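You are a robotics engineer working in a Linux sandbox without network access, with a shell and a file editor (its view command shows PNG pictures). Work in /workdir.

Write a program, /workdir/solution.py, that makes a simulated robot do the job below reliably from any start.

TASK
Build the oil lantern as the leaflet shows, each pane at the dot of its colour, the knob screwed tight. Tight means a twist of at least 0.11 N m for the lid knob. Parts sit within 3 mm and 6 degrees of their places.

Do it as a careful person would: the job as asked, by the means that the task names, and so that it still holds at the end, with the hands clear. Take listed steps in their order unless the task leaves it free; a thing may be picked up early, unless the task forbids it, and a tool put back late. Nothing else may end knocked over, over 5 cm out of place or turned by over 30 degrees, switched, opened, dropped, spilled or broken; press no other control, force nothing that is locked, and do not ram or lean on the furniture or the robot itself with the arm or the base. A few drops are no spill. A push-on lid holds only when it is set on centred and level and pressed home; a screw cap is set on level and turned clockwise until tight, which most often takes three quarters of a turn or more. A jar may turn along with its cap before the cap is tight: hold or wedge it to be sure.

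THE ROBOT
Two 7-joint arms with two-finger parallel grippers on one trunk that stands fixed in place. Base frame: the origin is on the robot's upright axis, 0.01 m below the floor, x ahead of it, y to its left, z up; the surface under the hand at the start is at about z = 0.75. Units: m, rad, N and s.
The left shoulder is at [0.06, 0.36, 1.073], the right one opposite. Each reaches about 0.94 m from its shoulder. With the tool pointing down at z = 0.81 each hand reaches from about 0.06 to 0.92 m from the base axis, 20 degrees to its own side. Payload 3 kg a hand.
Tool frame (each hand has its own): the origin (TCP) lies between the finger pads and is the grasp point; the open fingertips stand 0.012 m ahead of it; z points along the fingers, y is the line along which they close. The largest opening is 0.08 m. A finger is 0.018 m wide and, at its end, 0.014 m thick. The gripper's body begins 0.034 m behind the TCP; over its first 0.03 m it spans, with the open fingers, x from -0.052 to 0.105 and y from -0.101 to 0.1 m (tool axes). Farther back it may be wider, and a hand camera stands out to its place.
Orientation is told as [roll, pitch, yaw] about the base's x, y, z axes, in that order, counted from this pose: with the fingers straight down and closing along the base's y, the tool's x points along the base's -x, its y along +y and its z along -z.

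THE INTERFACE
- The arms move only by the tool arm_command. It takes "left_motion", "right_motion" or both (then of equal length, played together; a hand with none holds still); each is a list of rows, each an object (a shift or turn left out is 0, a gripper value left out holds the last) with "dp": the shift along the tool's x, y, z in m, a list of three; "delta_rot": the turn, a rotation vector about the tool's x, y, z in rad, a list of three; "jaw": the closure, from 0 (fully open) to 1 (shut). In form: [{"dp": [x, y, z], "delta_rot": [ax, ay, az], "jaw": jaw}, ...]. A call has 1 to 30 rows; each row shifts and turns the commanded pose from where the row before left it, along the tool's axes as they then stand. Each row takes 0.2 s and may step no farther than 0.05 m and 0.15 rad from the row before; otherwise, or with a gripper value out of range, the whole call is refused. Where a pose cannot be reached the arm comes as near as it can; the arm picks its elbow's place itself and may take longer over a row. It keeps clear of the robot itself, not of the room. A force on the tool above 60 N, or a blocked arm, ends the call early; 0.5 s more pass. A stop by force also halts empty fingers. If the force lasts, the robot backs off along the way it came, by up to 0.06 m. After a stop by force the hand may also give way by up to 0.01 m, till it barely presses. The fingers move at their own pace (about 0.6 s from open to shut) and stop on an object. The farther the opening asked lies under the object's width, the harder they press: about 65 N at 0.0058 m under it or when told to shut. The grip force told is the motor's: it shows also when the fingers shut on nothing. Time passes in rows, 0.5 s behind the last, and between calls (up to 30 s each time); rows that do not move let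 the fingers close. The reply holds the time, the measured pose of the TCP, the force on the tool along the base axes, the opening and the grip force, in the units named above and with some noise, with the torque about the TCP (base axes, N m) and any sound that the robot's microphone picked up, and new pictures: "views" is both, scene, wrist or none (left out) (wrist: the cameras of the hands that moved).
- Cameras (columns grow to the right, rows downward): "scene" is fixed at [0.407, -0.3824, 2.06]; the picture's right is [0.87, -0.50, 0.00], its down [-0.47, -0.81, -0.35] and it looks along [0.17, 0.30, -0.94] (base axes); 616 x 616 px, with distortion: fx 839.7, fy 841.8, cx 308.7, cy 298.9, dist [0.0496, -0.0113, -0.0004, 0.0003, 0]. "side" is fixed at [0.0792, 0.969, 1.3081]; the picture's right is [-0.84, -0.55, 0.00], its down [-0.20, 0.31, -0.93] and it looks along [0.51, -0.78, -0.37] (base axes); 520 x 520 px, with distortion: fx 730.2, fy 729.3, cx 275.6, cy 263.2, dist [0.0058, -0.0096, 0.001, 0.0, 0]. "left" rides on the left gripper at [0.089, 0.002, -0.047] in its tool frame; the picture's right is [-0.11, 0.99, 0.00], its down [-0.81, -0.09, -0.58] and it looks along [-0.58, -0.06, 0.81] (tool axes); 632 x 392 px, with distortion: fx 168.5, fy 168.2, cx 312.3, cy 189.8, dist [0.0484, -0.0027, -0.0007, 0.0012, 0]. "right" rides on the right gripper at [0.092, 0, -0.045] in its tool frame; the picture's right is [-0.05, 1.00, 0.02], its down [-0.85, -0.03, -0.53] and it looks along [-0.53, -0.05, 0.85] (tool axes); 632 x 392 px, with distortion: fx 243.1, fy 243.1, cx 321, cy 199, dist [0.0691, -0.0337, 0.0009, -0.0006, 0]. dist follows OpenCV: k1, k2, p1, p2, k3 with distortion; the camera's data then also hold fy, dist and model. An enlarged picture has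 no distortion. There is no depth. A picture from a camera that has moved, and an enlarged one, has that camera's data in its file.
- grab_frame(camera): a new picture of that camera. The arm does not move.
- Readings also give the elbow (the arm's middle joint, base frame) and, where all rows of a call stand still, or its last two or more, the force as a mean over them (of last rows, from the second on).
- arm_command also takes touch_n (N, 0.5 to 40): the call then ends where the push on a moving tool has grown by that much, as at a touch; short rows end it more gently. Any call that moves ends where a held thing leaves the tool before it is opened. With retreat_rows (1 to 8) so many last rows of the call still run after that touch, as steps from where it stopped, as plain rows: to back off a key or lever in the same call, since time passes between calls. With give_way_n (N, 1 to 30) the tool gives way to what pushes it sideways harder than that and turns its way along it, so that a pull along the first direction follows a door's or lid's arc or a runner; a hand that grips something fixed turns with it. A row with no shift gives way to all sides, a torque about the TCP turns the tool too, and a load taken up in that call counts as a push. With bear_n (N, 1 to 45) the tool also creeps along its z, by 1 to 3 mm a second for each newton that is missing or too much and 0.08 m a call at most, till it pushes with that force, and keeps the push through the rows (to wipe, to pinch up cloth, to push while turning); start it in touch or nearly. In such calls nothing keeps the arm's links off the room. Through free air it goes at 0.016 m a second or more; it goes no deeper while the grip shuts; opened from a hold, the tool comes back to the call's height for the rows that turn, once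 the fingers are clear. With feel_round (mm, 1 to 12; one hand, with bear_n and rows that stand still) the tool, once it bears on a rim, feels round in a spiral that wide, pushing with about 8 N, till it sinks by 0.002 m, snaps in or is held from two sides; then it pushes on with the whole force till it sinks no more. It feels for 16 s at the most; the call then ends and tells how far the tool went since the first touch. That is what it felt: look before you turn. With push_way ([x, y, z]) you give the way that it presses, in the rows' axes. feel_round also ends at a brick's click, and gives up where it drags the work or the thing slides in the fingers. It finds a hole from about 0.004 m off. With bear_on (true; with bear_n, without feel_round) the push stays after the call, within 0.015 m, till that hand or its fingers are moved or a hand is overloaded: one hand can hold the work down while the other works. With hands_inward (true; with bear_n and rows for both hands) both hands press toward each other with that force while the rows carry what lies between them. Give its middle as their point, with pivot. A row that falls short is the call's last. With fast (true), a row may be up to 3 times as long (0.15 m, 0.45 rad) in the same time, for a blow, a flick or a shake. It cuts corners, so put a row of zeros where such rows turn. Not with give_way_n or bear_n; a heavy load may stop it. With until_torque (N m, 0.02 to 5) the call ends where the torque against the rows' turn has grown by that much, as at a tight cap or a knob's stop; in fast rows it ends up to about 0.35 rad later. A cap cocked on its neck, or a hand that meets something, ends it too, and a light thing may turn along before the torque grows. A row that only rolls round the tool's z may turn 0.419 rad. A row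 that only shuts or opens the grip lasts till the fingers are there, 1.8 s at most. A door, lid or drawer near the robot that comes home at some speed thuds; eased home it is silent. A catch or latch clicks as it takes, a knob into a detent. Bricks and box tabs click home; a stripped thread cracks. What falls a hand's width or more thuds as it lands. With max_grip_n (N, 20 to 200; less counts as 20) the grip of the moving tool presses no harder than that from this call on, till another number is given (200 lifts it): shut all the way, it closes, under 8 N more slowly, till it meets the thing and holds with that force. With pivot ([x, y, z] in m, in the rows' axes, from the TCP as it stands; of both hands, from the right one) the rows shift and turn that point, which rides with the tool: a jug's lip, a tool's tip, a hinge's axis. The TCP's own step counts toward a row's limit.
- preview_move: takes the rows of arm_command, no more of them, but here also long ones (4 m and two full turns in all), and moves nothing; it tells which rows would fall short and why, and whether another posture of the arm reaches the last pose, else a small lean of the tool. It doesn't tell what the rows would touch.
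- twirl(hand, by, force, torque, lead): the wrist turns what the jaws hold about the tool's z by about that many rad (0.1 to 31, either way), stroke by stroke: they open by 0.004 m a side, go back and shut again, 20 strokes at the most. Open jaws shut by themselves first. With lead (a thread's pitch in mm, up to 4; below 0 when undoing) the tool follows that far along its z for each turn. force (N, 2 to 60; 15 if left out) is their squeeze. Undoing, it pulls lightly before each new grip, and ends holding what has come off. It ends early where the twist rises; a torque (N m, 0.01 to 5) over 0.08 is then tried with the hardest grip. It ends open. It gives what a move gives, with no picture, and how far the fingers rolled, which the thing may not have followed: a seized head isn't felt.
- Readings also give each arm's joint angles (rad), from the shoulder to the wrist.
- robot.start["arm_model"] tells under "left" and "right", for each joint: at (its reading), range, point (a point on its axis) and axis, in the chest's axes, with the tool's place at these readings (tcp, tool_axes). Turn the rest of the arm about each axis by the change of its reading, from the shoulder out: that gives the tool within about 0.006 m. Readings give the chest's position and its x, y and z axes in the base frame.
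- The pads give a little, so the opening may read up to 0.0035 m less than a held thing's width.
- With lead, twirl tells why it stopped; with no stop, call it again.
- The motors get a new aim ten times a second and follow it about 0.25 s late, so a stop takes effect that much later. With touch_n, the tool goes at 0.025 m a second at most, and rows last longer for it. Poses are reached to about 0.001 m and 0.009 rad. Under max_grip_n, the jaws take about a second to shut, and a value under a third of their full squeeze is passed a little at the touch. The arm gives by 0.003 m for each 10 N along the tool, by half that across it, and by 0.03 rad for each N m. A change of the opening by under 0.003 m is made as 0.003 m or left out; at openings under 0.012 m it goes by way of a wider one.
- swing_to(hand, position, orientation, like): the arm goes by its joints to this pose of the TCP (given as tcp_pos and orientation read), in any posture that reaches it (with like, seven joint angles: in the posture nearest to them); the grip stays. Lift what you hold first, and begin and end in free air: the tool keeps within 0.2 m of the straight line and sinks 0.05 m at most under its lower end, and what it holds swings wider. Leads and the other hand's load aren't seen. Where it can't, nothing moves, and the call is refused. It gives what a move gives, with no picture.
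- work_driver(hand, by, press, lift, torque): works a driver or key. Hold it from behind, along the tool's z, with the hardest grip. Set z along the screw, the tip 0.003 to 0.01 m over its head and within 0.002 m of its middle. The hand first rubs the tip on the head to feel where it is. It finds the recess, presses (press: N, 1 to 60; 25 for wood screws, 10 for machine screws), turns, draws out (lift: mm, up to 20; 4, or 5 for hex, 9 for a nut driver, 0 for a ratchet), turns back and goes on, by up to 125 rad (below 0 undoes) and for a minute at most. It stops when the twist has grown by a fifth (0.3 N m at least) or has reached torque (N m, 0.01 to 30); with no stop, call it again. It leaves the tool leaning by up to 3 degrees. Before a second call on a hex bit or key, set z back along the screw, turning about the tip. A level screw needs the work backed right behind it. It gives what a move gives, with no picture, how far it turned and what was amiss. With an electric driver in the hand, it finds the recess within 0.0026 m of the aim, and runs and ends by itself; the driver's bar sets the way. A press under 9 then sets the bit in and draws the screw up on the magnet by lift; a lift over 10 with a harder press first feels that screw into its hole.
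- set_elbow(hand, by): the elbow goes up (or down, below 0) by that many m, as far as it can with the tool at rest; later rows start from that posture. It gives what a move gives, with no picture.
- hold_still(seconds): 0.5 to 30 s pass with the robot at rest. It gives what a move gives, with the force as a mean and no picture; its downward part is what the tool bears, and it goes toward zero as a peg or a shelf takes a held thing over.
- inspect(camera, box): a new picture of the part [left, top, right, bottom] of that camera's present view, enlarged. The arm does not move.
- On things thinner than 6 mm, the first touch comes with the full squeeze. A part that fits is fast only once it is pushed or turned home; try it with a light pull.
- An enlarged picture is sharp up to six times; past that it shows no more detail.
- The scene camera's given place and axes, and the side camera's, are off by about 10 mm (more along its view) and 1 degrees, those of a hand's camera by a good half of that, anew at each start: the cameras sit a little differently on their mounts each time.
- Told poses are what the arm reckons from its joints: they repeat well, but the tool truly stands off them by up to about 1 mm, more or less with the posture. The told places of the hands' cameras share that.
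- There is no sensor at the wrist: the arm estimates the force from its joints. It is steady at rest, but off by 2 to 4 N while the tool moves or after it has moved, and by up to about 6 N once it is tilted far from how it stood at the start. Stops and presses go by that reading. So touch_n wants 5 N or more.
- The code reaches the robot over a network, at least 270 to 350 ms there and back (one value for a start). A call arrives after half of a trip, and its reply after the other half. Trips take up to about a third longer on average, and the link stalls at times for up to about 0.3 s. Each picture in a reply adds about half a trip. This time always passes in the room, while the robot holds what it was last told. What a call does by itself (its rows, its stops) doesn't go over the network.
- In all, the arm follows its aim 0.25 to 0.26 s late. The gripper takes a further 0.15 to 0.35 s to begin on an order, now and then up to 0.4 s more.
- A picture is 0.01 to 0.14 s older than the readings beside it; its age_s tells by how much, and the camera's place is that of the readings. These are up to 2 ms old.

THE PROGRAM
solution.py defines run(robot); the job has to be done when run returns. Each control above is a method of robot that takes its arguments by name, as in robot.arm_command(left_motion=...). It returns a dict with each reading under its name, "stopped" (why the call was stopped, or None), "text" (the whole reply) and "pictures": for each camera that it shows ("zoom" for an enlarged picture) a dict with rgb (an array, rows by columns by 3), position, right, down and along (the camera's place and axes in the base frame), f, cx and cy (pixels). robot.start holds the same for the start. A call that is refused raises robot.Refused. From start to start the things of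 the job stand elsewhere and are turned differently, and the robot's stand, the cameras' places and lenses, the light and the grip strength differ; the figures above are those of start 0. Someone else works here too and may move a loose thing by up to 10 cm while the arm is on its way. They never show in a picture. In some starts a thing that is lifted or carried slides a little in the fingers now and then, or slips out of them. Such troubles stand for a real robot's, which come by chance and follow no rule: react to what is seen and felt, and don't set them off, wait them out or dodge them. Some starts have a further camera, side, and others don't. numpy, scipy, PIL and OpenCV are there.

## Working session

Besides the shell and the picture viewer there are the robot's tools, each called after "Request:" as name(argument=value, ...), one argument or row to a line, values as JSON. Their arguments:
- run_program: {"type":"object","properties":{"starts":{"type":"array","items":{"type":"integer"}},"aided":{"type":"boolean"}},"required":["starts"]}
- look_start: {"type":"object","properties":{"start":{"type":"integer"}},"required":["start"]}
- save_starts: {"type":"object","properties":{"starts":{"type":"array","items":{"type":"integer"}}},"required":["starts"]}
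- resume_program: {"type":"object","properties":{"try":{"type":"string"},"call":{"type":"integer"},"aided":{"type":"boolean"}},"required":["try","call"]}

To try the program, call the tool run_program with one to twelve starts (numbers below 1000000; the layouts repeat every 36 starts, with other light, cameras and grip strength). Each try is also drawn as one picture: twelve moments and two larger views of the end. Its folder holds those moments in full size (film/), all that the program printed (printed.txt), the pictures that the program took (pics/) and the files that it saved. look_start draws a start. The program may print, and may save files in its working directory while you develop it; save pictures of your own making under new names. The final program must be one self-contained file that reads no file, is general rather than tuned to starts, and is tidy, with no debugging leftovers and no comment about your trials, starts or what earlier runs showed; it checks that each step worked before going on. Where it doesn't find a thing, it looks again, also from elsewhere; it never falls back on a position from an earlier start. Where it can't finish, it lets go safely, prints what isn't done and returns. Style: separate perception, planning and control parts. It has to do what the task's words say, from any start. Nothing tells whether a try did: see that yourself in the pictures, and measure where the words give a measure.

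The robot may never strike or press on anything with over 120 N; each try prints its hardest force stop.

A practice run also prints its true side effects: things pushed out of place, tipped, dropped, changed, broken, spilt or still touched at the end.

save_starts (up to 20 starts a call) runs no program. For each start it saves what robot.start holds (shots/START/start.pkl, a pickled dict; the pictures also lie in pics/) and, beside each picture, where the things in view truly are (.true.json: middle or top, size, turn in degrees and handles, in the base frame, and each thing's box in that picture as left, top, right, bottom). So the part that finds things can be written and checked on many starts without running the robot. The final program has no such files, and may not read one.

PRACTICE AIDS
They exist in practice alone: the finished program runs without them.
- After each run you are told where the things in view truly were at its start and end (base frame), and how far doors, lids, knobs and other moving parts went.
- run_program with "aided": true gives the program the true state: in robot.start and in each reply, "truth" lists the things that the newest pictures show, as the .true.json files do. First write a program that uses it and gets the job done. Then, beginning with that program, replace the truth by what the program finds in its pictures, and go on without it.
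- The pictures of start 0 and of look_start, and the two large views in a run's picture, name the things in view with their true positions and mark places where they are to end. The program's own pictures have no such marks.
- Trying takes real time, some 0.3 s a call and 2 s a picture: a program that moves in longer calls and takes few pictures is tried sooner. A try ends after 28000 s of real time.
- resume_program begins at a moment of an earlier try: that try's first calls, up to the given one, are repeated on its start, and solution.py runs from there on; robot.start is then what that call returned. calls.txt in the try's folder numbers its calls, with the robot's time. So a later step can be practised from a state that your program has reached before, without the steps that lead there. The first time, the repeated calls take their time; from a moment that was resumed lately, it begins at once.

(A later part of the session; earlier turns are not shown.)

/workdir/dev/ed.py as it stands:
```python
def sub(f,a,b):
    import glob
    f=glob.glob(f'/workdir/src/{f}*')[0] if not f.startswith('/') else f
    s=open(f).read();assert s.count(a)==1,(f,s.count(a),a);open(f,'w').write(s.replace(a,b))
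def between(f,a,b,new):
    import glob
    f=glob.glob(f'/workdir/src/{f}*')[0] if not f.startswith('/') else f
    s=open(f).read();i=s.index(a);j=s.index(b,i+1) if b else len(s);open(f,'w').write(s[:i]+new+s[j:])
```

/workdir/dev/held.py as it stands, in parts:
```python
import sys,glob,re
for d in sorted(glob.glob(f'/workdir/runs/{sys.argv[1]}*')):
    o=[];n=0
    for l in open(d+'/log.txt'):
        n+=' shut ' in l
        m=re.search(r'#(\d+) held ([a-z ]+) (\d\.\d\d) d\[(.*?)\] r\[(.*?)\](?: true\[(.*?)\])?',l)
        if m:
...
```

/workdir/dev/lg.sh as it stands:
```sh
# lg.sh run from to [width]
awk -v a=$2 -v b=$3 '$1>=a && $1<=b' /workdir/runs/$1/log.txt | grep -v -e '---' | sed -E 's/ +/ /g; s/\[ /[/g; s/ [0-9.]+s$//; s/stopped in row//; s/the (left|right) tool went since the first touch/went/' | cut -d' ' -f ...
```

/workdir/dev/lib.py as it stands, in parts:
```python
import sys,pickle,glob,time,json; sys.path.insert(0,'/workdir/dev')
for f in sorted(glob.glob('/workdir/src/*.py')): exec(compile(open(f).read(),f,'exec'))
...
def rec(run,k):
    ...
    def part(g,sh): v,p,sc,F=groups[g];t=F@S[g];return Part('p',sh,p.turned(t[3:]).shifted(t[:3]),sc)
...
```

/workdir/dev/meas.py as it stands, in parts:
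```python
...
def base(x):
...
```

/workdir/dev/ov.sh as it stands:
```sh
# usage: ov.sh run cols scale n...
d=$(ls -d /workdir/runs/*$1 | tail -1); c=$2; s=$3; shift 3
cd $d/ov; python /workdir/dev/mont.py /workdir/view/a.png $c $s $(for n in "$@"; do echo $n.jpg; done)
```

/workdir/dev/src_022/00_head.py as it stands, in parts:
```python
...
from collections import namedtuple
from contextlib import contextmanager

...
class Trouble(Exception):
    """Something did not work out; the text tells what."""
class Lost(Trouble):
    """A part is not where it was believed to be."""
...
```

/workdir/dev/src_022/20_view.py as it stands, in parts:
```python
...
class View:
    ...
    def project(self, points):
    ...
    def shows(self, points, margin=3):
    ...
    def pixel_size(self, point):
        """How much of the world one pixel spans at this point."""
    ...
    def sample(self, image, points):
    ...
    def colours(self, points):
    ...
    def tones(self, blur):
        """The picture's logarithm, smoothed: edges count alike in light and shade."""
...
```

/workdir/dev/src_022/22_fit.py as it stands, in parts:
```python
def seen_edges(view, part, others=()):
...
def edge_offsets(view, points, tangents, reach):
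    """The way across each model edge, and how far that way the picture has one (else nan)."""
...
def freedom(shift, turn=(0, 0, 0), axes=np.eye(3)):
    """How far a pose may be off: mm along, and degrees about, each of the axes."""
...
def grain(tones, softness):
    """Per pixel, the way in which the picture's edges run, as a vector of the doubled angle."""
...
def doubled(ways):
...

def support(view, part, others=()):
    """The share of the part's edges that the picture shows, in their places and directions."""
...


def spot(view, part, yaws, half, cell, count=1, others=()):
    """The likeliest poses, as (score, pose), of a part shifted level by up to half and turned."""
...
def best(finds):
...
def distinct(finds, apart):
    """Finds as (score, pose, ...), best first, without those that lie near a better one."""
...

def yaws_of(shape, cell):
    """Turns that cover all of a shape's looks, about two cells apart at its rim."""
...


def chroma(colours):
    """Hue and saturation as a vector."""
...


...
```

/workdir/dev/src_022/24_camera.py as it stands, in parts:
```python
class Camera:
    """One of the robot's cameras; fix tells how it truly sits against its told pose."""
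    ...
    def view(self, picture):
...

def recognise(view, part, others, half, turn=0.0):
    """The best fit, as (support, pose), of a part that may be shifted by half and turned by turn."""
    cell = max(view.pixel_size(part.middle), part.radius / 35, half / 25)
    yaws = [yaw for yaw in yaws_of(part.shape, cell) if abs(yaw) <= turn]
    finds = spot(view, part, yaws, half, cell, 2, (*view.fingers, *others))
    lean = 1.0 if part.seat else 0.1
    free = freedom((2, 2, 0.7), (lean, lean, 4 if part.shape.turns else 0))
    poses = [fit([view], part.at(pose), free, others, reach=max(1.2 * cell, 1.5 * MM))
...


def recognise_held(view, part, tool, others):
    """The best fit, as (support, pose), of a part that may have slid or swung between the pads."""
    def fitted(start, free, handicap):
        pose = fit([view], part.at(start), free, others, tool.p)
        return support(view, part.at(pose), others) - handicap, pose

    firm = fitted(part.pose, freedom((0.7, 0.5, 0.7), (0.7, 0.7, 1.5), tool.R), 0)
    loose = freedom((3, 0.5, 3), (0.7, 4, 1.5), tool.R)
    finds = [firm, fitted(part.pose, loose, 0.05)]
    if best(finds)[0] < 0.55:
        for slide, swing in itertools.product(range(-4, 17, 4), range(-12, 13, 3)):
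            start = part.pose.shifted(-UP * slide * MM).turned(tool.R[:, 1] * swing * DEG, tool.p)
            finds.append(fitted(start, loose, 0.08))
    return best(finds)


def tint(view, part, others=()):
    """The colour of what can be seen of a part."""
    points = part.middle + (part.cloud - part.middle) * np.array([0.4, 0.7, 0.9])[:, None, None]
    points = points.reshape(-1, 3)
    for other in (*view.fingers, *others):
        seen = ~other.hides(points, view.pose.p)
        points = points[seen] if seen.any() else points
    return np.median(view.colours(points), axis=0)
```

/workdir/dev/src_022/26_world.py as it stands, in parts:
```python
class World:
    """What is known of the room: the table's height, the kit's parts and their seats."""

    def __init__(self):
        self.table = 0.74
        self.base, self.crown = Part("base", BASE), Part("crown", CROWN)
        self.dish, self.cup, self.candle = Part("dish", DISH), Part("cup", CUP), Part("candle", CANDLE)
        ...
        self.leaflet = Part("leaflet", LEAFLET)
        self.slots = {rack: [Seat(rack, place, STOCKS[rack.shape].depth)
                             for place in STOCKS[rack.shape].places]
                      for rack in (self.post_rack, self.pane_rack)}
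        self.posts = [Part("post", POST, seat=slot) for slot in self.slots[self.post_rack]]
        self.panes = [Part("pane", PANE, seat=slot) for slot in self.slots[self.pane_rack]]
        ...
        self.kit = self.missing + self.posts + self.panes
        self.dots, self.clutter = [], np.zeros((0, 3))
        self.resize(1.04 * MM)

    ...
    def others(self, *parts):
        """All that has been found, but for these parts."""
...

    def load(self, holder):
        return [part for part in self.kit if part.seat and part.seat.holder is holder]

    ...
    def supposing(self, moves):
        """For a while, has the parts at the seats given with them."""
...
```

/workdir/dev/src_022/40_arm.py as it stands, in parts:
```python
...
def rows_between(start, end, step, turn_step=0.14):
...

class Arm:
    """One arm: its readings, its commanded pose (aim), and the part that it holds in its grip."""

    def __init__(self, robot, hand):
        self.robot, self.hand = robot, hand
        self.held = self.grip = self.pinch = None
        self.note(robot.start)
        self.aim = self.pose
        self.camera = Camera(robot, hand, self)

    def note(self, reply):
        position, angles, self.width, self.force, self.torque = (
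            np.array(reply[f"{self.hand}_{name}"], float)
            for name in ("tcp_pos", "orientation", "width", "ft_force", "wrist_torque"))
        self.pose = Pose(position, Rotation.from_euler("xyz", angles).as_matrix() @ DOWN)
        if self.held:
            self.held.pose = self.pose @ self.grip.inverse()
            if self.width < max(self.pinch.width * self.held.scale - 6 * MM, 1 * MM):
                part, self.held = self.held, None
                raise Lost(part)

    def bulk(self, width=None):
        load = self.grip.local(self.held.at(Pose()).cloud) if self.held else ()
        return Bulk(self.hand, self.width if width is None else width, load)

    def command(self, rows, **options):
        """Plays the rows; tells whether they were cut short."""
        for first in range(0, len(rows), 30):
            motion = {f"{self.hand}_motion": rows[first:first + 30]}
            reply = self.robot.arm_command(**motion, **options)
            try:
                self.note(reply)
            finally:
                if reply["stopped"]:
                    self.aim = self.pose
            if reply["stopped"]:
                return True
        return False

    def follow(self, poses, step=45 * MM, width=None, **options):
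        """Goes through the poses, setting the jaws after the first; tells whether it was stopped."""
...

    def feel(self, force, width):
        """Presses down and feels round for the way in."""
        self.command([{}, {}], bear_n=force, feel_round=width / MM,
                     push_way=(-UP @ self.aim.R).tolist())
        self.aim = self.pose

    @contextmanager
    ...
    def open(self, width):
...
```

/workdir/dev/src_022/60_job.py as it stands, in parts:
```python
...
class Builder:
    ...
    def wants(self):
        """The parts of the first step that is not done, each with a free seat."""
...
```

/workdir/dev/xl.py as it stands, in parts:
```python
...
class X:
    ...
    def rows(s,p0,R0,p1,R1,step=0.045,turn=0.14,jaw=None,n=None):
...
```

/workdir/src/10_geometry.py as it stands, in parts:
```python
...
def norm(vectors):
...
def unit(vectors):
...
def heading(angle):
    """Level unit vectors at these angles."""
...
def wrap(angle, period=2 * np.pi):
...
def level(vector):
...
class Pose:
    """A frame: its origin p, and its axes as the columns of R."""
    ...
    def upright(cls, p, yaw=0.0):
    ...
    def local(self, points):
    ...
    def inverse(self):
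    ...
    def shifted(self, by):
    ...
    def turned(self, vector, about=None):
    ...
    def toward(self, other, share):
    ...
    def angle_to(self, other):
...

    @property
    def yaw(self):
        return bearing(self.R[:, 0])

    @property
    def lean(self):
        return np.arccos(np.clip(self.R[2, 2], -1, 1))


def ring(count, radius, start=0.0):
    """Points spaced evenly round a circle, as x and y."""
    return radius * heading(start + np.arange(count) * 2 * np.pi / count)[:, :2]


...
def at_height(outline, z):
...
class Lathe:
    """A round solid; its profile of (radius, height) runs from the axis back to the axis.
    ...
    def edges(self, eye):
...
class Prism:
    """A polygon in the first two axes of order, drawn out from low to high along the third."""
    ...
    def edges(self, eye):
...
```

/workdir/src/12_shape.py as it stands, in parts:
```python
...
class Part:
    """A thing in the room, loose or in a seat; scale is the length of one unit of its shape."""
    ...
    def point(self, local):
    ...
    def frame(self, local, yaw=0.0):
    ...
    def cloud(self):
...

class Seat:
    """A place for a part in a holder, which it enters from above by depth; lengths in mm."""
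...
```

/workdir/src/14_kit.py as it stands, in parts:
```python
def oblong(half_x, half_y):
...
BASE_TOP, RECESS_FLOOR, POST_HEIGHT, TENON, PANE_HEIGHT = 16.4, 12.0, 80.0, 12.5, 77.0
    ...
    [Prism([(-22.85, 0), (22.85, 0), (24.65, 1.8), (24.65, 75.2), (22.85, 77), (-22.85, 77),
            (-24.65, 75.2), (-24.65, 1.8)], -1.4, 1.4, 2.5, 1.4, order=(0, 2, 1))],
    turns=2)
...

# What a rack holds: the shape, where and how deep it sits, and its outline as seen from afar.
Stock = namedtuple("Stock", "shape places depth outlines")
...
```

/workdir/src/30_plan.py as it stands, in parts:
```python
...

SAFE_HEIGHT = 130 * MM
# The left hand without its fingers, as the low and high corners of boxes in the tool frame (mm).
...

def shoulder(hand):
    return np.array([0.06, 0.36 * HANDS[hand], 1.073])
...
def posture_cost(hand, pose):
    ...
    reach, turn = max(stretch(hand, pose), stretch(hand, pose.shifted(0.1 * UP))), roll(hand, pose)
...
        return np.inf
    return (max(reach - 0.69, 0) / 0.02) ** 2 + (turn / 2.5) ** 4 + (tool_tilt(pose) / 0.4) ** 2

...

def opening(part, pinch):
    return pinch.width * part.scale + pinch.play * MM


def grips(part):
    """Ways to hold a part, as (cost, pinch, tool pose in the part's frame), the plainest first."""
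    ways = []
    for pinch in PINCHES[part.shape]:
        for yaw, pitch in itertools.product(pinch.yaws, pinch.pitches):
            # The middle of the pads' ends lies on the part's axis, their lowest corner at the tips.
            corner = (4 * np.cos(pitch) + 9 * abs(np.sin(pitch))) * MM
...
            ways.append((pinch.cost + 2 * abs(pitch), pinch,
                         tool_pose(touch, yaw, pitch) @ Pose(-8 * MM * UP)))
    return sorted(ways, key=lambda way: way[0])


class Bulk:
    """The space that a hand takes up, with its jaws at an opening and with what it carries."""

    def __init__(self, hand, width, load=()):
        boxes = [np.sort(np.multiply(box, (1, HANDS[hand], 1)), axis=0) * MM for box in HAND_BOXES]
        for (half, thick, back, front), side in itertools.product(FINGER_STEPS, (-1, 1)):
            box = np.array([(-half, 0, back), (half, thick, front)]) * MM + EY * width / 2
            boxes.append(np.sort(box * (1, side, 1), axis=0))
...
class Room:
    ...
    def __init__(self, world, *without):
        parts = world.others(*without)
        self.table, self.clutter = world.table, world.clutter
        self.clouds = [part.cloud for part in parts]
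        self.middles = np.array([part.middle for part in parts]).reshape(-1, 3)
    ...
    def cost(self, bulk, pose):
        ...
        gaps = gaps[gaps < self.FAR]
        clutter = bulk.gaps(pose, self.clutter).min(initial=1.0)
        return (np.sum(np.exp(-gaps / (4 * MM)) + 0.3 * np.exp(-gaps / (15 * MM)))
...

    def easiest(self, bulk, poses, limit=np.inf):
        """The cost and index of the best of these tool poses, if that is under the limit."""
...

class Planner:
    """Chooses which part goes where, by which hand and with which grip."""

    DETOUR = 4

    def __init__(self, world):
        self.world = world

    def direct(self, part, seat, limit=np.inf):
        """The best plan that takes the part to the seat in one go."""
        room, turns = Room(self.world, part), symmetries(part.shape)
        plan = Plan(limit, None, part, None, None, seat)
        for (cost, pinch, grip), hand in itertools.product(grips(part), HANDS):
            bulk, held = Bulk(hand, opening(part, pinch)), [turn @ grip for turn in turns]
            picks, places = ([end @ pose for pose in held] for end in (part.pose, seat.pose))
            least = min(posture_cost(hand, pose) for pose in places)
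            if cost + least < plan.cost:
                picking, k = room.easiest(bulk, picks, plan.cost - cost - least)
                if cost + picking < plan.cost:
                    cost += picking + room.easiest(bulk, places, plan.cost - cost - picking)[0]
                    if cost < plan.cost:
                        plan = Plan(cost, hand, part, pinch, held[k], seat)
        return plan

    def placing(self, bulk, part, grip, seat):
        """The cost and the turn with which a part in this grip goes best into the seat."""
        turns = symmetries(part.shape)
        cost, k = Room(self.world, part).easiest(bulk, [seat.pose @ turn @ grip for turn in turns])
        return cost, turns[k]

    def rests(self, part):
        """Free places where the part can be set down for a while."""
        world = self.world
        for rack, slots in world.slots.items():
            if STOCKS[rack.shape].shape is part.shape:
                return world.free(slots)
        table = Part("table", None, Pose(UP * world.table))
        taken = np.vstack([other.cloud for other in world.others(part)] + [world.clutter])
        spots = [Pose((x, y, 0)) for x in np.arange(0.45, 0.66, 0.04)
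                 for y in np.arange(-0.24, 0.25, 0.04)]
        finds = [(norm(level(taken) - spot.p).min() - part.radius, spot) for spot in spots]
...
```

```bash
cd /workdir && cat > /tmp/e.py <<'EOF'
import sys; sys.path.insert(0,'/workdir/dev')
from ed import *
sub('12','''    @property
    def radius(self):
        return self.shape.radius * self.scale
''','''    @property
    def lies(self):
        return self.pose.lean > 30 * DEG

    @property
    def turns(self):
        """How often the part looks the same in a turn about the upright."""
        return 1 if self.lies else self.shape.turns

    @property
    def radius(self):
        return norm(level(self.cloud - self.middle)).max()
''')
between('12','class Seat:',None,'''def symmetries(turns, fineness=1):
    count = turns or 24 * fineness
    return [Pose(R=rot(UP * 2 * np.pi * k / count)) for k in range(count)]


class Seat:
    """A place for a part in a holder, which it enters from above by depth; lengths in mm.

    turns tells in how many ways round the part fits in (0: any).
    """

    def __init__(self, holder, place, depth, yaw=0.0, turns=0):
        self.holder, self.place, self.depth, self.yaw, self.turns = holder, place, depth, yaw, turns

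    @classmethod
    def on_table(cls, pose):
        return cls(Part("table", None, pose), 0 * UP, 0, turns=6 if pose.lean > DEG else 0)

    @property
    def pose(self):
        return self.holder.frame(self.place, self.yaw)

    def holds(self, pose):
        """Whether a part in this pose sits right."""
        ways = [self.pose @ turn for turn in symmetries(self.turns, fineness=6)]
        return norm(pose.p - self.pose.p) < 2.6 * MM and min(map(pose.angle_to, ways)) < 5 * DEG
''')
sub('14','-1.4, 1.4, 2.5, 1.4, order=(0, 2, 1))]','-1.4, 1.4, 2.5, 0.7, order=(0, 2, 1))]')
between('22','def support(','def spot(','''def support(view, part, others=(), way=None):
    """The share of the part's edges that the picture shows, in their places and directions.

    With a way, the edges count as far as they tell of a shift along it.
    """
    points, tangents = seen_edges(view, part, others)
    if len(points) < 12:
        return 0.0
    slack = 0.3 * MM + 0.6 * view.pixel_size(part.middle)
    across, offsets = edge_offsets(view, points, tangents, 1.5 * slack)
    offsets = np.nan_to_num(offsets, nan=5 * slack)
    points = points + across * offsets[:, None]
    if "grain" not in view.kept:
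        view.kept["grain"] = grain(view.tones(1.2), 0.006)
    ways = doubled(view.project(points + tangents * MM) - view.project(points))
    agreement = (view.sample(view.kept["grain"], points) * ways).sum(1)
    shown = np.maximum(agreement, 0) ** 2 * np.exp(-(offsets / slack) ** 4)
    if way is not None:
        return np.average(shown, weights=abs(across @ way) + 1e-3)
    return shown.sum() / max(len(points), 0.2 * len(part.edges(view.pose.p)[0]))


''')
between('22','def yaws_of(','def chroma(','''def yaws_of(part, cell):
    """Turns that cover all of a part's looks, about two cells apart at its rim."""
    if not part.turns:
        return [0.0]
    period = 2 * np.pi / part.turns
    count = int(period * part.radius / cell / 2) + 1
    return wrap(np.arange(count) * period / count, period)


''')
sub('24','yaws_of(part.shape, cell)','yaws_of(part, cell)')
sub('24','4 if part.shape.turns else 0','4 if part.turns else 0')
between('24','def recognise_held(','def tint(','''def recognise_held(view, part, tool, others):
    """The best fit, as (support, pose), of a part that may have slid or swung between the pads."""
    def judged(pose):
        return np.mean([support(view, part.at(pose), others, way) for way in (None, ahead)]), pose

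    def fitted(start, free, handicap):
        score, pose = judged(fit([view], part.at(start), free, others, tool.p))
        return score - handicap, pose

    _, across, ahead = tool.R.T
    firm = freedom((0.7, 0.5, 0.7), (0.7, 0.7, 1.5), tool.R)
    loose = freedom((3, 0.5, 3), (0.7, 4, 1.5), tool.R)
    finds = [fitted(part.pose, firm, 0), fitted(part.pose, loose, 0.05)]
    overlap = 12 * MM - tool.local(part.cloud)[:, 2].min()
    slid = [finds[0][1].shifted(ahead * slide) for slide in np.arange(-3 * MM, overlap, MM)]
    slid.sort(key=lambda pose: -support(view, part.at(pose), others, ahead))
    finds += [fitted(pose, firm, 0.04) for pose in slid[:3]]
    if best(finds)[0] < 0.45:
        for slide, swing in itertools.product(np.arange(0, overlap, 4 * MM), range(-12, 13, 3)):
            start = part.pose.shifted(ahead * slide).turned(across * swing * DEG, tool.p)
            finds.append(fitted(start, loose, 0.08))
    return best(finds)


''')
EOF
python3 /tmp/e.py; cd dev; cat > t10.py <<'EOF'
from lib import *
import re,collections
S=collections.defaultdict(list)
for d in sorted(glob.glob(f'/workdir/runs/{sys.argv[1]}')):
    o=[]
    for l in open(d+'/log.txt'):
        m=re.search(r'#(\d+) held ([a-z ]+) (\d\.\d\d) d\[(.*?)\] r\[(.*?)\](?: true\[(.*?)\])?',l)
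        if m:
            R=rec(d[14:],int(m[1]));t=time.process_time();sc,pose=recognise_held(R.view,R.part,R.extra['tool'],R.others);t=time.process_time()-t
            mid=lambda p:R.part.at(p).middle/MM
            e=np.array([float(x) for x in m[6].split()])+mid(pose)-mid(R.result[1]) if m[6] else np.zeros(3)
            dd=mid(pose)-mid(R.part.pose);S[m[2].split()[-1]].append((sc,t,*e))
            if abs(e).max()>2.5 or abs(dd).max()>1.5 or sc<0.45: o.append(f'#{m[1]} {m[2][:4]} {sc:.2f} d{dd.round().astype(int).tolist()} e{e.round().astype(int).tolist() if m[6] else ""}'.replace(', ',','))
    print(d[14:],*o[:14])
for k,v in S.items(): v=np.array(v);print(k,len(v),'min',v[:,0].min().round(2),'med',np.median(v,0).round(2))
EOF
(python3 t10.py '022_start[1235]' > /tmp/a.txt &  python3 t10.py '022_start[89]' > /tmp/b.txt; python3 t10.py '022_start1[01]' >> /tmp/b.txt; wait); cat /tmp/a.txt /tmp/b.txt
```

```text
022_start1 #40 dish 0.85 d[0,0,0] e[1,0,3] #42 dish 0.83 d[0,0,0] e[0,-1,3] #44 dish 0.86 d[0,0,0] e[1,0,3] #48 cup 0.87 d[0,0,0] e[0,1,3] #51 cup 0.88 d[0,0,0] e[-1,0,3] #53 cup 0.88 d[0,0,0] e[-1,0,3] #60 cand 0.84 d[0,0,-5] e[0,-1,2] #62 cand 0.92 d[0,0,0] e[0,0,3] #111 post 0.60 d[0,0,-19] e[0,1,1] #113 post 0.50 d[-2,2,-23] e[0,1,1] #115 post 0.40 d[-2,3,-21] e[0,1,2] #116 post 0.40 d[0,0,-1] e[1,-1,-2] #142 post 0.42 d[-2,0,1] e[2,0,0] #185 blue 0.64 d[1,0,0] e[-3,0,1]
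022_start2
022_start3 #49 cup 0.83 d[0,0,0] e[0,0,3]
022_start5 #59 dish 0.83 d[0,0,-4] e[0,0,0] #111 dish 0.79 d[0,0,-4] e[0,-1,1]
dish 42 min 0.79 med [ 0.86  0.15 -0.2  -0.2   0.5 ]
cup 9 min 0.81 med [ 0.87  0.14 -0.5   0.    2.49]
candle 9 min 0.7 med [ 0.83  0.12 -0.11  0.    1.5 ]
post 79 min 0.4 med [ 0.65  0.3  -0.4   0.2   0.2 ]
pane 57 min 0.02 med [ 0.67  0.15 -0.48  0.02  0.78]
crown 6 min 0.88 med [ 0.91  0.16 -0.25  0.35  1.1 ]
bowl 6 min 0.75 med [0.78 0.17 0.   0.   0.  ]
lid 6 min 0.68 med [0.73 0.27 0.   0.   0.  ]
knob 9 min 0.75 med [0.88 0.15 0.   0.   0.  ]
022_start8 #127 post 0.47 d[1,0,-18] e[0,-1,0] #129 post 0.46 d[0,0,-2] e[0,0,1] #131 post 0.45 d[1,0,-3] e[1,0,0]
022_start9
knob 3 min 0.76 med [0.91 0.14 0.   0.   0.  ]
dish 6 min 0.84 med [ 0.86  0.16 -0.05 -0.14  0.62]
cup 6 min 0.83 med [ 0.84  0.15 -0.05 -0.2   1.1 ]
candle 6 min 0.88 med [0.91 0.13 0.45 0.05 1.25]
post 30 min 0.45 med [ 0.63  0.29  0.15  0.1  -0.45]
pane 18 min 0.59 med [ 0.76  0.15  0.36 -0.01  0.77]
022_start10 #144 post 0.65 d[0,0,-16] e[1,1,-1]
022_start11
knob 6 min 0.74 med [0.81 0.15 0.   0.   0.  ]
dish 6 min 0.77 med [ 0.84  0.16  0.5  -0.05  1.1 ]
cup 6 min 0.83 med [ 0.88  0.14 -0.25  0.13  1.4 ]
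candle 6 min 0.76 med [ 0.92  0.12 -0.15 -0.55  1.55]
post 49 min 0.57 med [ 0.67  0.3   0.5   0.8  -0.5 ]
```

```bash
cd /workdir; grep -n -E '#1[78][0-9] |#19[0-9] |#20[0-9] ' runs/022_start1/log.txt | sed -E 's/ +/ /g; s/\[ /[/g; s/ [0-9.]+s$//' | cut -d: -f2 | sed -n 8,36p | cut -c1-110; grep -h 'held.*pane 0.[0-4]' runs/022*/log.txt | cut -c1-100
```

```text
435 751 #177 see base 0.88 d[0.1 0.2 0. ] r[0. 0. 0.]
436 751 #178 held yellow pane 0.90 d[-0. -0. -0.] r[-0. 0. -0.] true[-1.6 0.8 1.4]
445 768 #179 see yellow pane 0.89 d[0.6 -0.8 -0. ] r[0. 0.1 -0.3] true[-2. -0.4 1.6]
447 771 #180 see pane rack 0.79 d[0.1 -0.6 0.4] r[0. 0. 0.]
448 771 #181 see blue pane 0.93 d[0. -0.5 -0.1] r[-0. 0.2 -0.1] true[-1.1 0. 1.3]
450 774 #182 see blue pane 0.92 d[0.1 -0.2 -0.1] r[-0. 0. -0.] true[-1. -0.2 1.2]
456 782 #183 held blue pane 0.87 d[-0. -0. -0.1] r[0. -0. 0.4] true[-0.7 -0. 1.8]
458 787 #184 see base 0.87 d[-0.2 -0.3 -0.1] r[0. 0. 0.1]
459 787 #185 held blue pane 0.81 d[0. 0. -0.1] r[-0.1 -0. 0.1] true[-3.6 -0. 1.1]
461 789 #186 see base 0.86 d[0. -0.1 -0.1] r[0. 0. -0.]
462 789 #187 held blue pane 0.84 d[-0. -0. -0.1] r[-0. -0. 0.] true[-3.5 0. 1.7]
471 806 #188 see blue pane 0.96 d[-2.6 0.7 0.1] r[0. 0. 0.3] true[-5.3 -0.4 1.7]
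473 808 #189 see blue pane 0.91 d[-0. 0. 0.] r[-0. -0. 0.1] true[-5.3 -0.4 1.7]
475 811 #190 see blue pane 0.97 d[0.3 -0.2 0.1] r[0. 0. 0.] true[-5. -0.6 1.8]
480 817 #191 held blue pane 0.26 d[-13.1 -2.6 5.3] r[-2.2 11.7 0.2] true[-10.3 -0.7 5.6]
482 820 #192 see base 0.88 d[-0.3 0.1 -0.1] r[0. 0. -0.]
483 820 #193 held blue pane 0.62 d[0.1 -0.1 -0. ] r[-0. -0. 0.3] true[-10.8 -1.2 4.6]
485 823 #194 see base 0.91 d[0. 0.1 -0.1] r[0. 0. -0.]
486 823 #195 held blue pane 0.67 d[0. -0. -0.1] r[0. -0. 0.1] true[-10.7 -1. 4.1]
494 849 #196 see base 0.90 d[0.3 -0. -0.1] r[0. 0. 0.]
495 849 #197 held blue pane 0.65 d[0. 0.1 -0. ] r[0.1 -0. 0. ] true[-11.2 -1.2 3.8]
502 874 #198 see base 0.91 d[-0.1 0.1 -0.1] r[-0. 0. -0.]
503 874 #199 held blue pane 0.63 d[0.8 0. -0.1] r[-0. -0.3 0.2] true[-11.7 -1.5 3.3]
511 900 #200 see base 0.91 d[0.1 -0.1 0. ] r[-0. 0. -0.]
512 900 #201 held blue pane 0.63 d[0. 0.1 -0. ] r[-0. -0. -0.1] true[-13. -1.8 3.1]
516 911 #202 held blue pane 0.61 d[-0. 0.1 0. ] r[0. 0. -0.] true[-13.6 -1.6 1.1]
518 916 #203 see pane rack 0.76 d[-0.4 0.6 -0.4] r[0. 0. 0.1]
519 916 #204 held blue pane 0.60 d[0.1 0.1 -0.1] r[0. -0. 0.3] true[1.6 -10. 4.3]
521 919 #205 see pane rack 0.75 d[0.4 0.2 -0.1] r[0. 0. -0.1]
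480   817   #191 held blue pane 0.26 d[-13.1  -2.6   5.3] r[-2.2 11.7  0.2] true[-10.3  -0.7   5.6] 
```

```bash
cd /workdir; sh dev/ov.sh 022_start1 3 0.8 182 187 188 190 191 193
```

```text
(no output)
```

View /workdir/view/a.png

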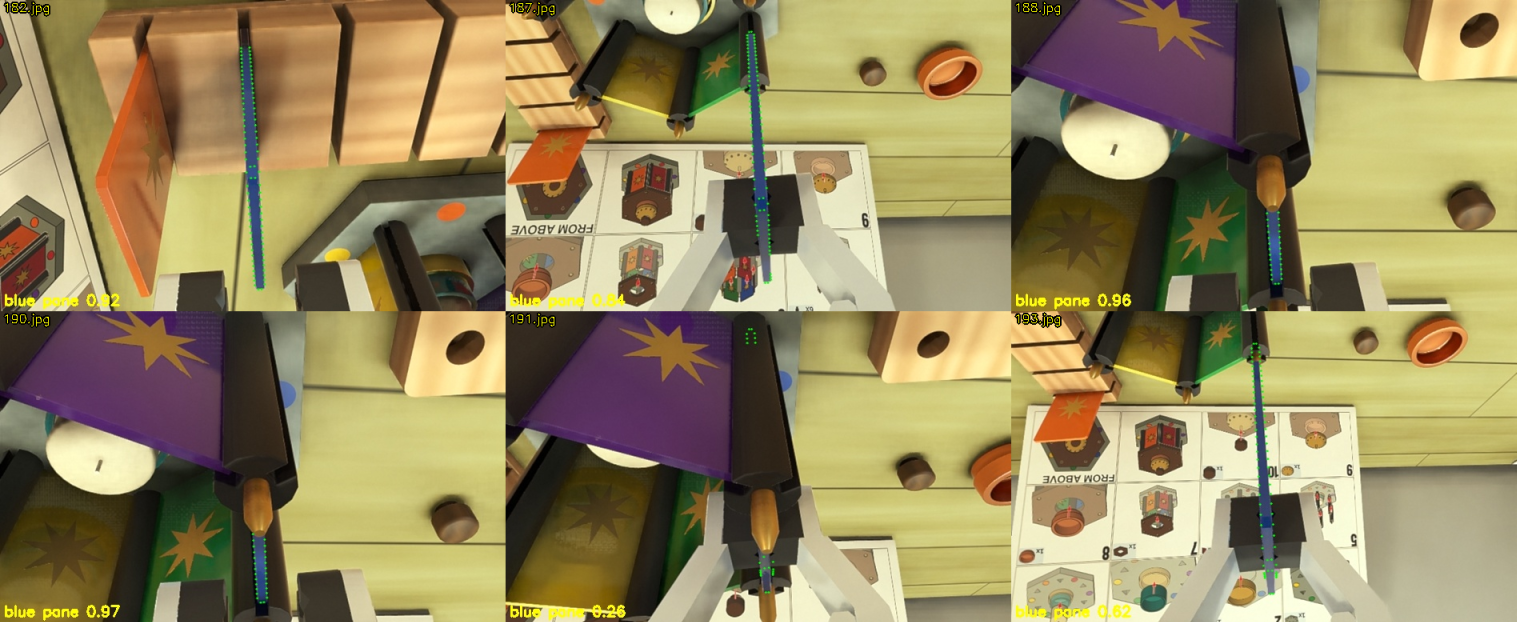

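```bash
cd /workdir && cat > /tmp/e.py <<'EOF'
import sys; sys.path.insert(0,'/workdir/dev')
from ed import *
sub('00','from contextlib import contextmanager','from contextlib import contextmanager, suppress')
between('14','# What a rack holds',None,'''# What a rack holds: the shape, where and how it sits, and its outline as seen from afar.
Stock = namedtuple("Stock", "shape places depth turns outlines")
STOCKS = {
    POST_RACK: Stock(POST, RACKED_POSTS, TENON, 0, [
        Lathe([(0, 0), (9.2, 0), (9.2, POST_HEIGHT), (0, POST_HEIGHT)], 4, at=place)
        for place in RACKED_POSTS]),
    PANE_RACK: Stock(PANE, RACKED_PANES, 19, 2, [
        Prism(oblong(24.65, 1.4) + place[:2], 23.4, place[2] + PANE_HEIGHT, 4, 6)
        for place in RACKED_PANES]),
}

# How the parts that cannot stand by themselves come to lie on a level top.
LYING = {
    POST: [Pose((-40, 0, 9), rot(EY * np.pi / 2) @ rot(UP * k * SIXTH / 2)) for k in range(4)],
    PANE: [Pose((0, 38.5, 1.4), rot(EX * np.pi / 2))],
}

# Ways to grip a part: the width between the pads, the height of the fingertips, the play of the open
# jaws and the shift from the axis (mm); the hand's yaws and pitches (degrees); the force; a cost;
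# and whether the fingers are on the very edges that go into a seat.
Pinch = namedtuple("Pinch", "width tips play aside yaws pitches force cost edgewise",
                   defaults=(14, (0, 0), (0,), (-52.5, 52.5), 40, 0, False))
BOTH_WAYS = (0, 180)
PINCHES = {
    DISH: [Pinch(52.1, 5.6), Pinch(51, 3.5, aside=(16, 0), yaws=BOTH_WAYS, cost=6)],
    CUP: [Pinch(43.9, 13.2), Pinch(43, 9, aside=(14, 0), yaws=BOTH_WAYS, cost=6)],
    CANDLE: [Pinch(35.7, 22)],
    POST: [Pinch(18.4, tips, play=10, yaws=BOTH_WAYS, force=60, cost=cost)
           for tips, cost in ((55, 0), (65, 1.5))],
    PANE: [Pinch(2.8, 58), Pinch(2.8, 66, cost=1.5),
           Pinch(49.3, 64, yaws=(90,), cost=2, edgewise=True)],
    CROWN: [Pinch(37.6, 1.5, play=13, aside=(0, 43), yaws=BOTH_WAYS, force=60)],
    BOWL: [Pinch(54.1, 11.7), Pinch(53, 9, aside=(16, 0), yaws=BOTH_WAYS, cost=6)],
    LID: [Pinch(52.1, 7.2), Pinch(51, 4, aside=(16, 0), yaws=BOTH_WAYS, cost=6)],
    KNOB: [Pinch(22.8, 3, force=60)],
}
LYING_PINCHES = {
    POST: [Pinch(18.4, tips, play=10, aside=-2 * heading(yaw * DEG)[:2] * np.sign(pitches[0]),
                 yaws=(yaw,), pitches=pitches, force=60)
           for tips in (50, 64) for yaw in (0, 30, 60, 90) for pitches in ((45, 90), (-90, -45))],
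    PANE: [Pinch(49.3, 59, aside=(0, -sign * lift), yaws=(90,), pitches=(sign * pitch,) * 2, edgewise=True)
           for pitch, lift in ((45, 9), (52.5, 8.5), (60, 7.8), (67.5, 7), (90, 3.8)) for sign in (-1, 1)],
}
''')
sub('24','finds.append(fitted(start, loose, 0.08))','finds.append(fitted(start, loose, 0.15))')
between('24','def recognise(','def recognise_held(','''def find_clutter(view, table, known):
    """Places on the table at which the picture shows something other than the known parts."""
    x, y = np.meshgrid(np.arange(0.25, 1.05, 2.5 * MM), np.arange(-0.75, 0.75, 2.5 * MM))
    grid = np.dstack([x, y, np.full(x.shape, table)])
    near, far = (np.log(cv2.medianBlur(view.sample(view.rgb, grid), size) + 20.0) for size in (5, 41))
    light = (near - far).mean(2)
    odd = (norm(near - far - light[..., None]) > 0.08) | (light > 0.2) | (light < -0.6)
    bare = np.ones(view.rgb.shape[:2], np.uint8)
    for part in known:
        swollen = part.cloud + 15 * MM * unit(part.cloud - part.middle)
        cv2.fillConvexPoly(bare, cv2.convexHull(view.project(swollen).astype(np.int32)), 0)
    for finger in view.fingers:
        bare[int(view.project(finger.cloud)[:, 1].min()):] = 0
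    steep = unit(view.pose.p - grid)[..., 2] > 0.75
    odd = cv2.morphologyEx(view.sample(bare, grid) * (odd & steep & view.shows(grid)),
                           cv2.MORPH_OPEN, np.ones((3, 3)))
    return grid[::3, ::3][odd[::3, ::3] > 0]


def recognise(view, part, others, half=0.0, turn=0.0):
    """The best fit, as (support, pose), of a part that may be shifted by half and turned by turn."""
    cell = max(view.pixel_size(part.middle), part.radius / 35, half / 25)
    yaws = [yaw for yaw in yaws_of(part, cell) if abs(yaw) <= turn]
    finds = spot(view, part, yaws, half, cell, 2, (*view.fingers, *others)) if half else []
    lean = 1.0 if part.seat else 0.1
    free = freedom((2, 2, 0.7), (lean, lean, 4 if part.turns else 0))
    poses = [fit([view], part.at(pose), free, others, reach=max(1.2 * cell, 1.5 * MM))
             for pose in [part.pose] + [pose for _, pose in finds]]
    return best([(support(view, part.at(pose), others), pose) for pose in poses])


def recognise_from_sides(views, part, others):
    """The best fit to several views, as (support, pose), of a part that may lean or lie raised."""
    free = freedom((4, 4, 5), (8, 8, 5)) * (0.3 if part.seat else 1)
    for reach in (2 * MM,) if part.seat else (5 * MM, 2 * MM):
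        part = part.at(fit(views, part, free, others, reach=reach))
    nudged = (fit([view], part, freedom((1, 1, 1)), others, reach=1.5 * MM) for view in views)
    scores = sorted(support(view, part.at(pose), others) for view, pose in zip(views, nudged))
    return np.mean(scores[-2:] if part.seat else scores), part.pose


''')
open('/workdir/src/24_camera.py','a').write('''

def dot_colours(view, base):
    return np.median(view.colours(base.point(DOTS[:, None] + at_height(ring(8, 3.5), 0))), axis=1)
''')
between('26','        self.slots = {','        self.posts =','''        self.slots = {rack: [Seat(rack, place, stock.depth, turns=stock.turns) for place in stock.places]
                      for rack, stock in zip((self.post_rack, self.pane_rack), STOCKS.values())}
''')
sub('26','''    """What is known of the room: the table's height, the kit's parts and their seats."""
''','''    """What is known of the room: the table's height, the kit's parts and their seats.

    clutter holds places of other things, mishaps the tool poses at which something went wrong.
    """
''')
sub('26','self.dots, self.clutter = [], np.zeros((0, 3))','self.dots, self.clutter, self.mishaps = None, np.zeros((0, 3)), []')
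sub('26','''    def load(self, holder):''','''    def tops_near(self, point):
        """The heights on which a thing that falls about there may come to rest."""
        tops = [self.table]
        for part in self.others(self.leaflet, *self.posts, *self.panes):
            top = part.cloud[:, 2].max()
            if norm(level(part.middle - point)) < part.radius + 60 * MM:
                tops += [top] * bool(abs(top - tops).min() > 8 * MM)
        return tops

    def slots_for(self, part):
        return [slot for rack, slots in self.slots.items() for slot in slots
                if STOCKS[rack.shape].shape is part.shape]

    def load(self, holder):''')
between('30','def symmetries(','class Bulk','''def opening(part, pinch):
    return pinch.width * part.scale + pinch.play * MM


def last_drop(part, pinch, seat):
    """How far a part has to slide down by itself, where the fingers cannot follow it into the seat."""
    return max(seat.depth + 6 - pinch.tips, 0) * part.scale * pinch.edgewise


def grips(part, fineness=1):
    """Ways to hold a part, as (cost, pinch, tool pose in the part's frame), the plainest first."""
    ways = []
    for pinch in (LYING_PINCHES if part.lies else PINCHES).get(part.shape, ()):
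        pitches = np.arange(pinch.pitches[0], pinch.pitches[1] + 1, 7.5 / fineness) * DEG
        for yaw, pitch in itertools.product(pinch.yaws, pitches):
            # The middle of the pads' ends lies on the part's axis, their lowest corner at the tips.
            corner = (4 * np.cos(pitch) + 9 * abs(np.sin(pitch))) * MM
            touch = np.array([*pinch.aside, pinch.tips]) * part.scale + UP * corner
            ways.append((pinch.cost + 2 * abs(pitch), pinch,
                         tool_pose(touch, yaw * DEG, pitch) @ Pose(-8 * MM * UP)))
    return sorted(ways, key=lambda way: way[0])


''')
sub('30','''    if not 0.25 < reach < 0.7165 or abs(turn) > 2.65 or pose.p[1] * HANDS[hand] < -0.3:
        return np.inf
    return (max(reach - 0.69, 0) / 0.02) ** 2 + (turn / 2.5) ** 4 + (tool_tilt(pose) / 0.4) ** 2''',
'''    tilt = tool_tilt(pose)
    if not 0.25 < reach < 0.7165 or abs(turn) > 2.65 or tilt > 1.2 or pose.p[1] * HANDS[hand] < -0.33:
        return np.inf
    return (max(reach - 0.69, 0) / 0.02) ** 2 + (turn / 2.5) ** 4 + (tilt / 0.4) ** 2''')
sub('30','''        self.table, self.clutter = world.table, world.clutter
''','''        self.table, self.mishaps = world.table, world.mishaps
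        self.clutter = world.clutter + UP * CLUTTER_HEIGHT
''')
sub('30','SAFE_HEIGHT = 130 * MM','SAFE_HEIGHT, CLUTTER_HEIGHT = 130 * MM, 85 * MM')
between('30','        clutter = bulk.gaps(pose, self.clutter)','    def easiest(','''        clutter = bulk.gaps(pose, self.clutter[norm(self.clutter - pose.p) < 0.2]).clip(0)
        again = [(norm(pose.p - other.p) / 0.03) ** 2 + (pose.angle_to(other) / 0.5) ** 2
                 for other in self.mishaps]
        return (np.sum(np.exp(-gaps / (4 * MM)) + 0.3 * np.exp(-gaps / (15 * MM)))
                + 1.2 * np.log1p(np.exp(-clutter / (10 * MM)).sum()) + 3 * np.exp(-np.array(again)).sum())

''')
between('30','class Planner:',None,'''class Planner:
    """Chooses which part goes where, by which hand and with which grip."""

    DETOUR, DROP = 4, 20

    def __init__(self, world):
        self.world = world

    def direct(self, part, seat, limit=np.inf, fineness=1):
        """The best plan that takes the part to the seat in one go."""
        room, plan = Room(self.world, part), Plan(limit, None, part, None, None, seat)
        turns = symmetries(part.shape.turns, fineness)
        goals = [seat.pose @ turn for turn in symmetries(seat.turns)]
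        for (cost, pinch, grip), hand in itertools.product(grips(part, fineness), HANDS):
            cost += self.DROP * (last_drop(part, pinch, seat) > 0)
            if cost < plan.cost:
                bulk, held = Bulk(hand, opening(part, pinch)), [turn @ grip for turn in turns]
                picking, k = room.easiest(bulk, [part.pose @ pose for pose in held], plan.cost - cost)
                cost += picking
                if cost < plan.cost:
                    cost += room.easiest(bulk, [goal @ held[k] for goal in goals], plan.cost - cost)[0]
                    plan = min(plan, Plan(cost, hand, part, pinch, held[k], seat), key=cost_of)
        return plan

    def placing(self, arm, seat):
        """The cost and the turn with which the part that the arm holds goes best into the seat."""
        part, turns = arm.held, symmetries(seat.turns)
        end = seat.pose.shifted(UP * last_drop(part, arm.pinch, seat))
        cost, k = Room(self.world, part).easiest(Bulk(arm.hand, opening(part, arm.pinch)),
                                                 [end @ turn @ arm.grip for turn in turns])
        return cost, turns[k]

    def rests(self, part):
        """Free places where the part can be set down for a while, standing or lying as it is."""
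        world = self.world
        if part.shape in LYING and not part.lies:
            return world.free(world.slots_for(part))
        taken = level(np.vstack([other.cloud for other in world.others(part)] + [world.clutter]))
        spots = [Pose((x, y, world.table)) for x in np.arange(0.45, 0.7, 0.04)
                 for y in np.arange(-0.32, 0.33, 0.04)]
        finds = [(min(norm(taken - level(spot.p)).min(), 0.15) - abs(spot.p[1]) / 10, spot) for spot in spots]
        poses = [spot for room, spot in distinct(finds, 0.12)[:4] if room > part.radius + 10 * MM]
        if part.lies:
            poses = [pose @ turn @ stances(part)[0] for pose in poses[:2] for turn in symmetries(4)]
        return [Seat.on_table(pose) for pose in poses]

    def by_rest(self, part, seat, limit, fineness=1, meanwhile=()):
        """The best first leg to a rest, at the cost of both; meanwhile, other parts move to seats."""
        plan = Plan(limit, None, part, None, None, seat)
        for rest in self.rests(part) if limit > self.DETOUR else ():
            with self.world.supposing([*meanwhile, (part, rest)]):
                second = self.direct(part, seat, plan.cost - self.DETOUR)
            if second.hand:
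                first = self.direct(part, rest, plan.cost - self.DETOUR - second.cost, fineness)
                if first.hand:
                    plan = first._replace(cost=first.cost + second.cost + self.DETOUR)
        return plan

    def choose(self, wants):
        """The best next move toward one of the wants (part, seat), by way of a rest if need be."""
        plan = Plan(np.inf, *[None] * 5)
        for fineness in (1, 3):
            for way, (part, seat) in itertools.product((self.direct, self.by_rest), wants):
                plan = min(plan, way(part, seat, plan.cost, fineness), key=cost_of)
            if plan.hand:
                return plan
        raise Trouble(f"no hand can bring the {wants[0][0].name} to its place")

    def forethought(self, part, seat, meanwhile):
        """A plan that sets the part elsewhere now, if what is built meanwhile would hem it in."""
        with self.world.supposing(meanwhile):
            later = self.by_rest(part, seat, self.direct(part, seat).cost).cost
        return self.by_rest(part, seat, later - 1, meanwhile=meanwhile)
''')
sub('30','''def shoulder(hand):''','''def cost_of(plan):
    return plan.cost


def shoulder(hand):''')
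open('/workdir/src/14_kit.py','a').write('''

def stances(part):
    """The poses in which a loose part rests on a level top at the origin, but for its yaw."""
    return [Pose(pose.p * part.scale, pose.R) for pose in LYING.get(part.shape, [Pose()])]
''')
between('40','class Arm:','    def feel(','''class Arm:
    """One arm: its readings, its commanded pose (aim), and the part that it holds in its grip."""

    def __init__(self, robot, hand):
        self.robot, self.hand = robot, hand
        self.held = self.grip = self.pinch = None
        self.note(robot.start, astray=True)
        self.camera = Camera(robot, hand, self)

    def note(self, reply, astray):
        """Takes in the readings; where the arm has gone astray, the aim starts anew from them."""
        position, angles, self.width, self.torque, self.elbow = (
            np.array(reply[f"{self.hand}_{name}"], float)
            for name in ("tcp_pos", "orientation", "width", "wrist_torque", "elbow"))
        self.pose = Pose(position, Rotation.from_euler("xyz", angles).as_matrix() @ DOWN)
        if astray:
            self.aim, self.arrivals = self.pose, 1
        if self.held:
            self.held.pose = self.pose @ self.grip.inverse()
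            if self.width < max(self.pinch.width * self.held.scale - 6 * MM, 1 * MM):
                part, self.held = self.held, None
                raise Lost(part)

    def call(self, control, **arguments):
        """Runs one of the robot's controls; tells whether it was stopped."""
        try:
            reply = control(**arguments)
        except self.robot.Refused as refusal:
            raise Trouble(f"the {self.hand} arm refused: {refusal}") from None
        self.note(reply, astray=reply["stopped"] or "feel_round" in arguments)
        return bool(reply["stopped"])

    def bulk(self, width=None):
        load = self.grip.local(self.held.at(Pose()).cloud) if self.held else ()
        return Bulk(self.hand, self.width if width is None else width, load)

    def command(self, rows, **options):
        """Plays the rows; tells whether they were cut short."""
        return any(self.call(self.robot.arm_command, **{f"{self.hand}_motion": rows[k:k + 30]}, **options)
                   for k in range(0, len(rows), 30))

    def follow(self, poses, step=45 * MM, width=None, **options):
        """Goes through the poses, setting the jaws after the first; tells whether it was stopped."""
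        legs = [rows_between(start, end, step) for start, end in zip([self.aim, *poses], poses)]
        if width is not None:
            legs[1][0]["jaw"] = 1 - min(width / FULL_OPENING, 1)
        self.aim = poses[-1]
        return self.command(sum(legs, []), **options)

    def move(self, *poses, **options):
        """Goes through the poses in free air."""
        if self.follow(poses, **options):
            raise Trouble(f"the {self.hand} hand met something on its way")
        off = norm(self.pose.p - self.aim.p) > 2.5 * MM or self.pose.angle_to(self.aim) > 1.2 * DEG
        self.arrivals = 1 if off else min(self.arrivals + 1, 8)
        self.aim = self.aim.toward(self.pose, 1 / self.arrivals)

    def raise_elbow(self):
        """Brings the elbow back up if it has wandered to a side, where joints run into their ends."""
        sideways = unit(np.cross(UP, wrist(self.hand, self.pose) - shoulder(self.hand)))
        for _ in range(2):
            if abs((self.elbow - shoulder(self.hand)) @ sideways) > 50 * MM:
                self.call(self.robot.set_elbow, hand=self.hand, by=0.3)

    def settle(self, pose, within):
        """Goes to a nearby pose, and closer if need be."""
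        for _ in range(3):
            self.move(pose, step=20 * MM)
            if norm(level(self.pose.p - pose.p)) < within:
                return
        if norm(self.pose.p - pose.p) > 2.5 * MM:
            raise Trouble(f"the {self.hand} hand falls short")

    def touch(self, pose, force=6, step=3 * MM):
        """Goes slowly down toward the pose till it meets something; tells whether it did."""
        met = self.follow([Pose(level(pose.p) + UP * self.aim.p[2], pose.R), pose], step, touch_n=force)
        if met:
            self.aim = Pose(level(pose.p) + UP * self.pose.p[2], pose.R)
        return met

    def lower(self, pose):
        """Goes down to the pose, ready to stop at anything in the way."""
        if self.touch(pose, 9, 5 * MM) and self.pose.p[2] > pose.p[2] + 2 * MM:
            raise Trouble(f"the {self.hand} hand met something below it")

''')
sub('40','''                     push_way=(-UP @ self.aim.R).tolist())
        self.aim = self.pose
''','''                     push_way=(-UP @ self.aim.R).tolist())
''')
EOF
python3 /tmp/e.py; grep -h -B2 -A6 'TROUBLE' runs/022_start11/log.txt | head -30 | cut -c1-260; sed -n 1,12p runs/027_start5/log.txt | cut -c1-260
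```

```text
275   507   #114 held post 0.65 d[-0.1  0.1 -0. ] r[ 0.1  0.  -0. ] true[-0.4 -1.1 -0.7] 0.1s
276   509    ! left [0.7544, 0.3201, 0.9746] [-0.2, -0.5, -0.5] 0.0 stopped in row 4 (left hand): the held thing left the tool; the commanded pose is now the measured one
276   509 TROUBLE advance the post is not where it was
279   515   #115 see base 0.92 d[ 0.1  0.4 -0. ] r[-0.  0. -0.]  0.1s
280   515   #116 see crown 0.90 d[-0.1  0.   0.1] r[-0. -0.  0.] true[-0.4  0.   0.6] 0.1s
281   515   #117 see post rack 0.62 d[ 0.1  0.2 -0. ] r[-0.  0. -0.]  0.1s
282   515   #118 see pane rack 0.71 d[-0.2  0.7  0.1] r[-0.   0.  -0.1]  0.1s
283   515   #119 see lid 0.86 d[ 0.  -0.  -0.1] r[-0.  0. -0.]  0.1s
284   515   #120 see bowl 0.72 d[ 0.1 -0.  -0. ] r[-0.  0. -0.]  0.1s
  2     5 swung
  3     7    ! right [0.6601, 0.0405, 0.9998] [-1.4, -1.2, -0.7] 0.08 right hand out of reach, approached as far as the arm can: row 1
  3     7 set
  4     8    ! right [0.6601, 0.0403, 0.9998] [-0.1, -1.0, -1.1] 0.08 right hand out of reach, approached as far as the arm can: row 1
  4     8 set
  5     9 [0.4 0.1 9.5]
  7    14 swung
  8    16    ! right [0.6, -0.2001, 0.9998] [-0.8, -1.0, 0.0] 0.08 right hand out of reach, approached as far as the arm can: row 1
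  8    16 set
  9    17    ! right [0.5999, -0.1999, 0.9996] [-0.8, -0.9, 0.0] 0.08 right hand out of reach, approached as far as the arm can: row 1
  9    17 set
 10    18 [-0.2 -0.3  9.8]
```

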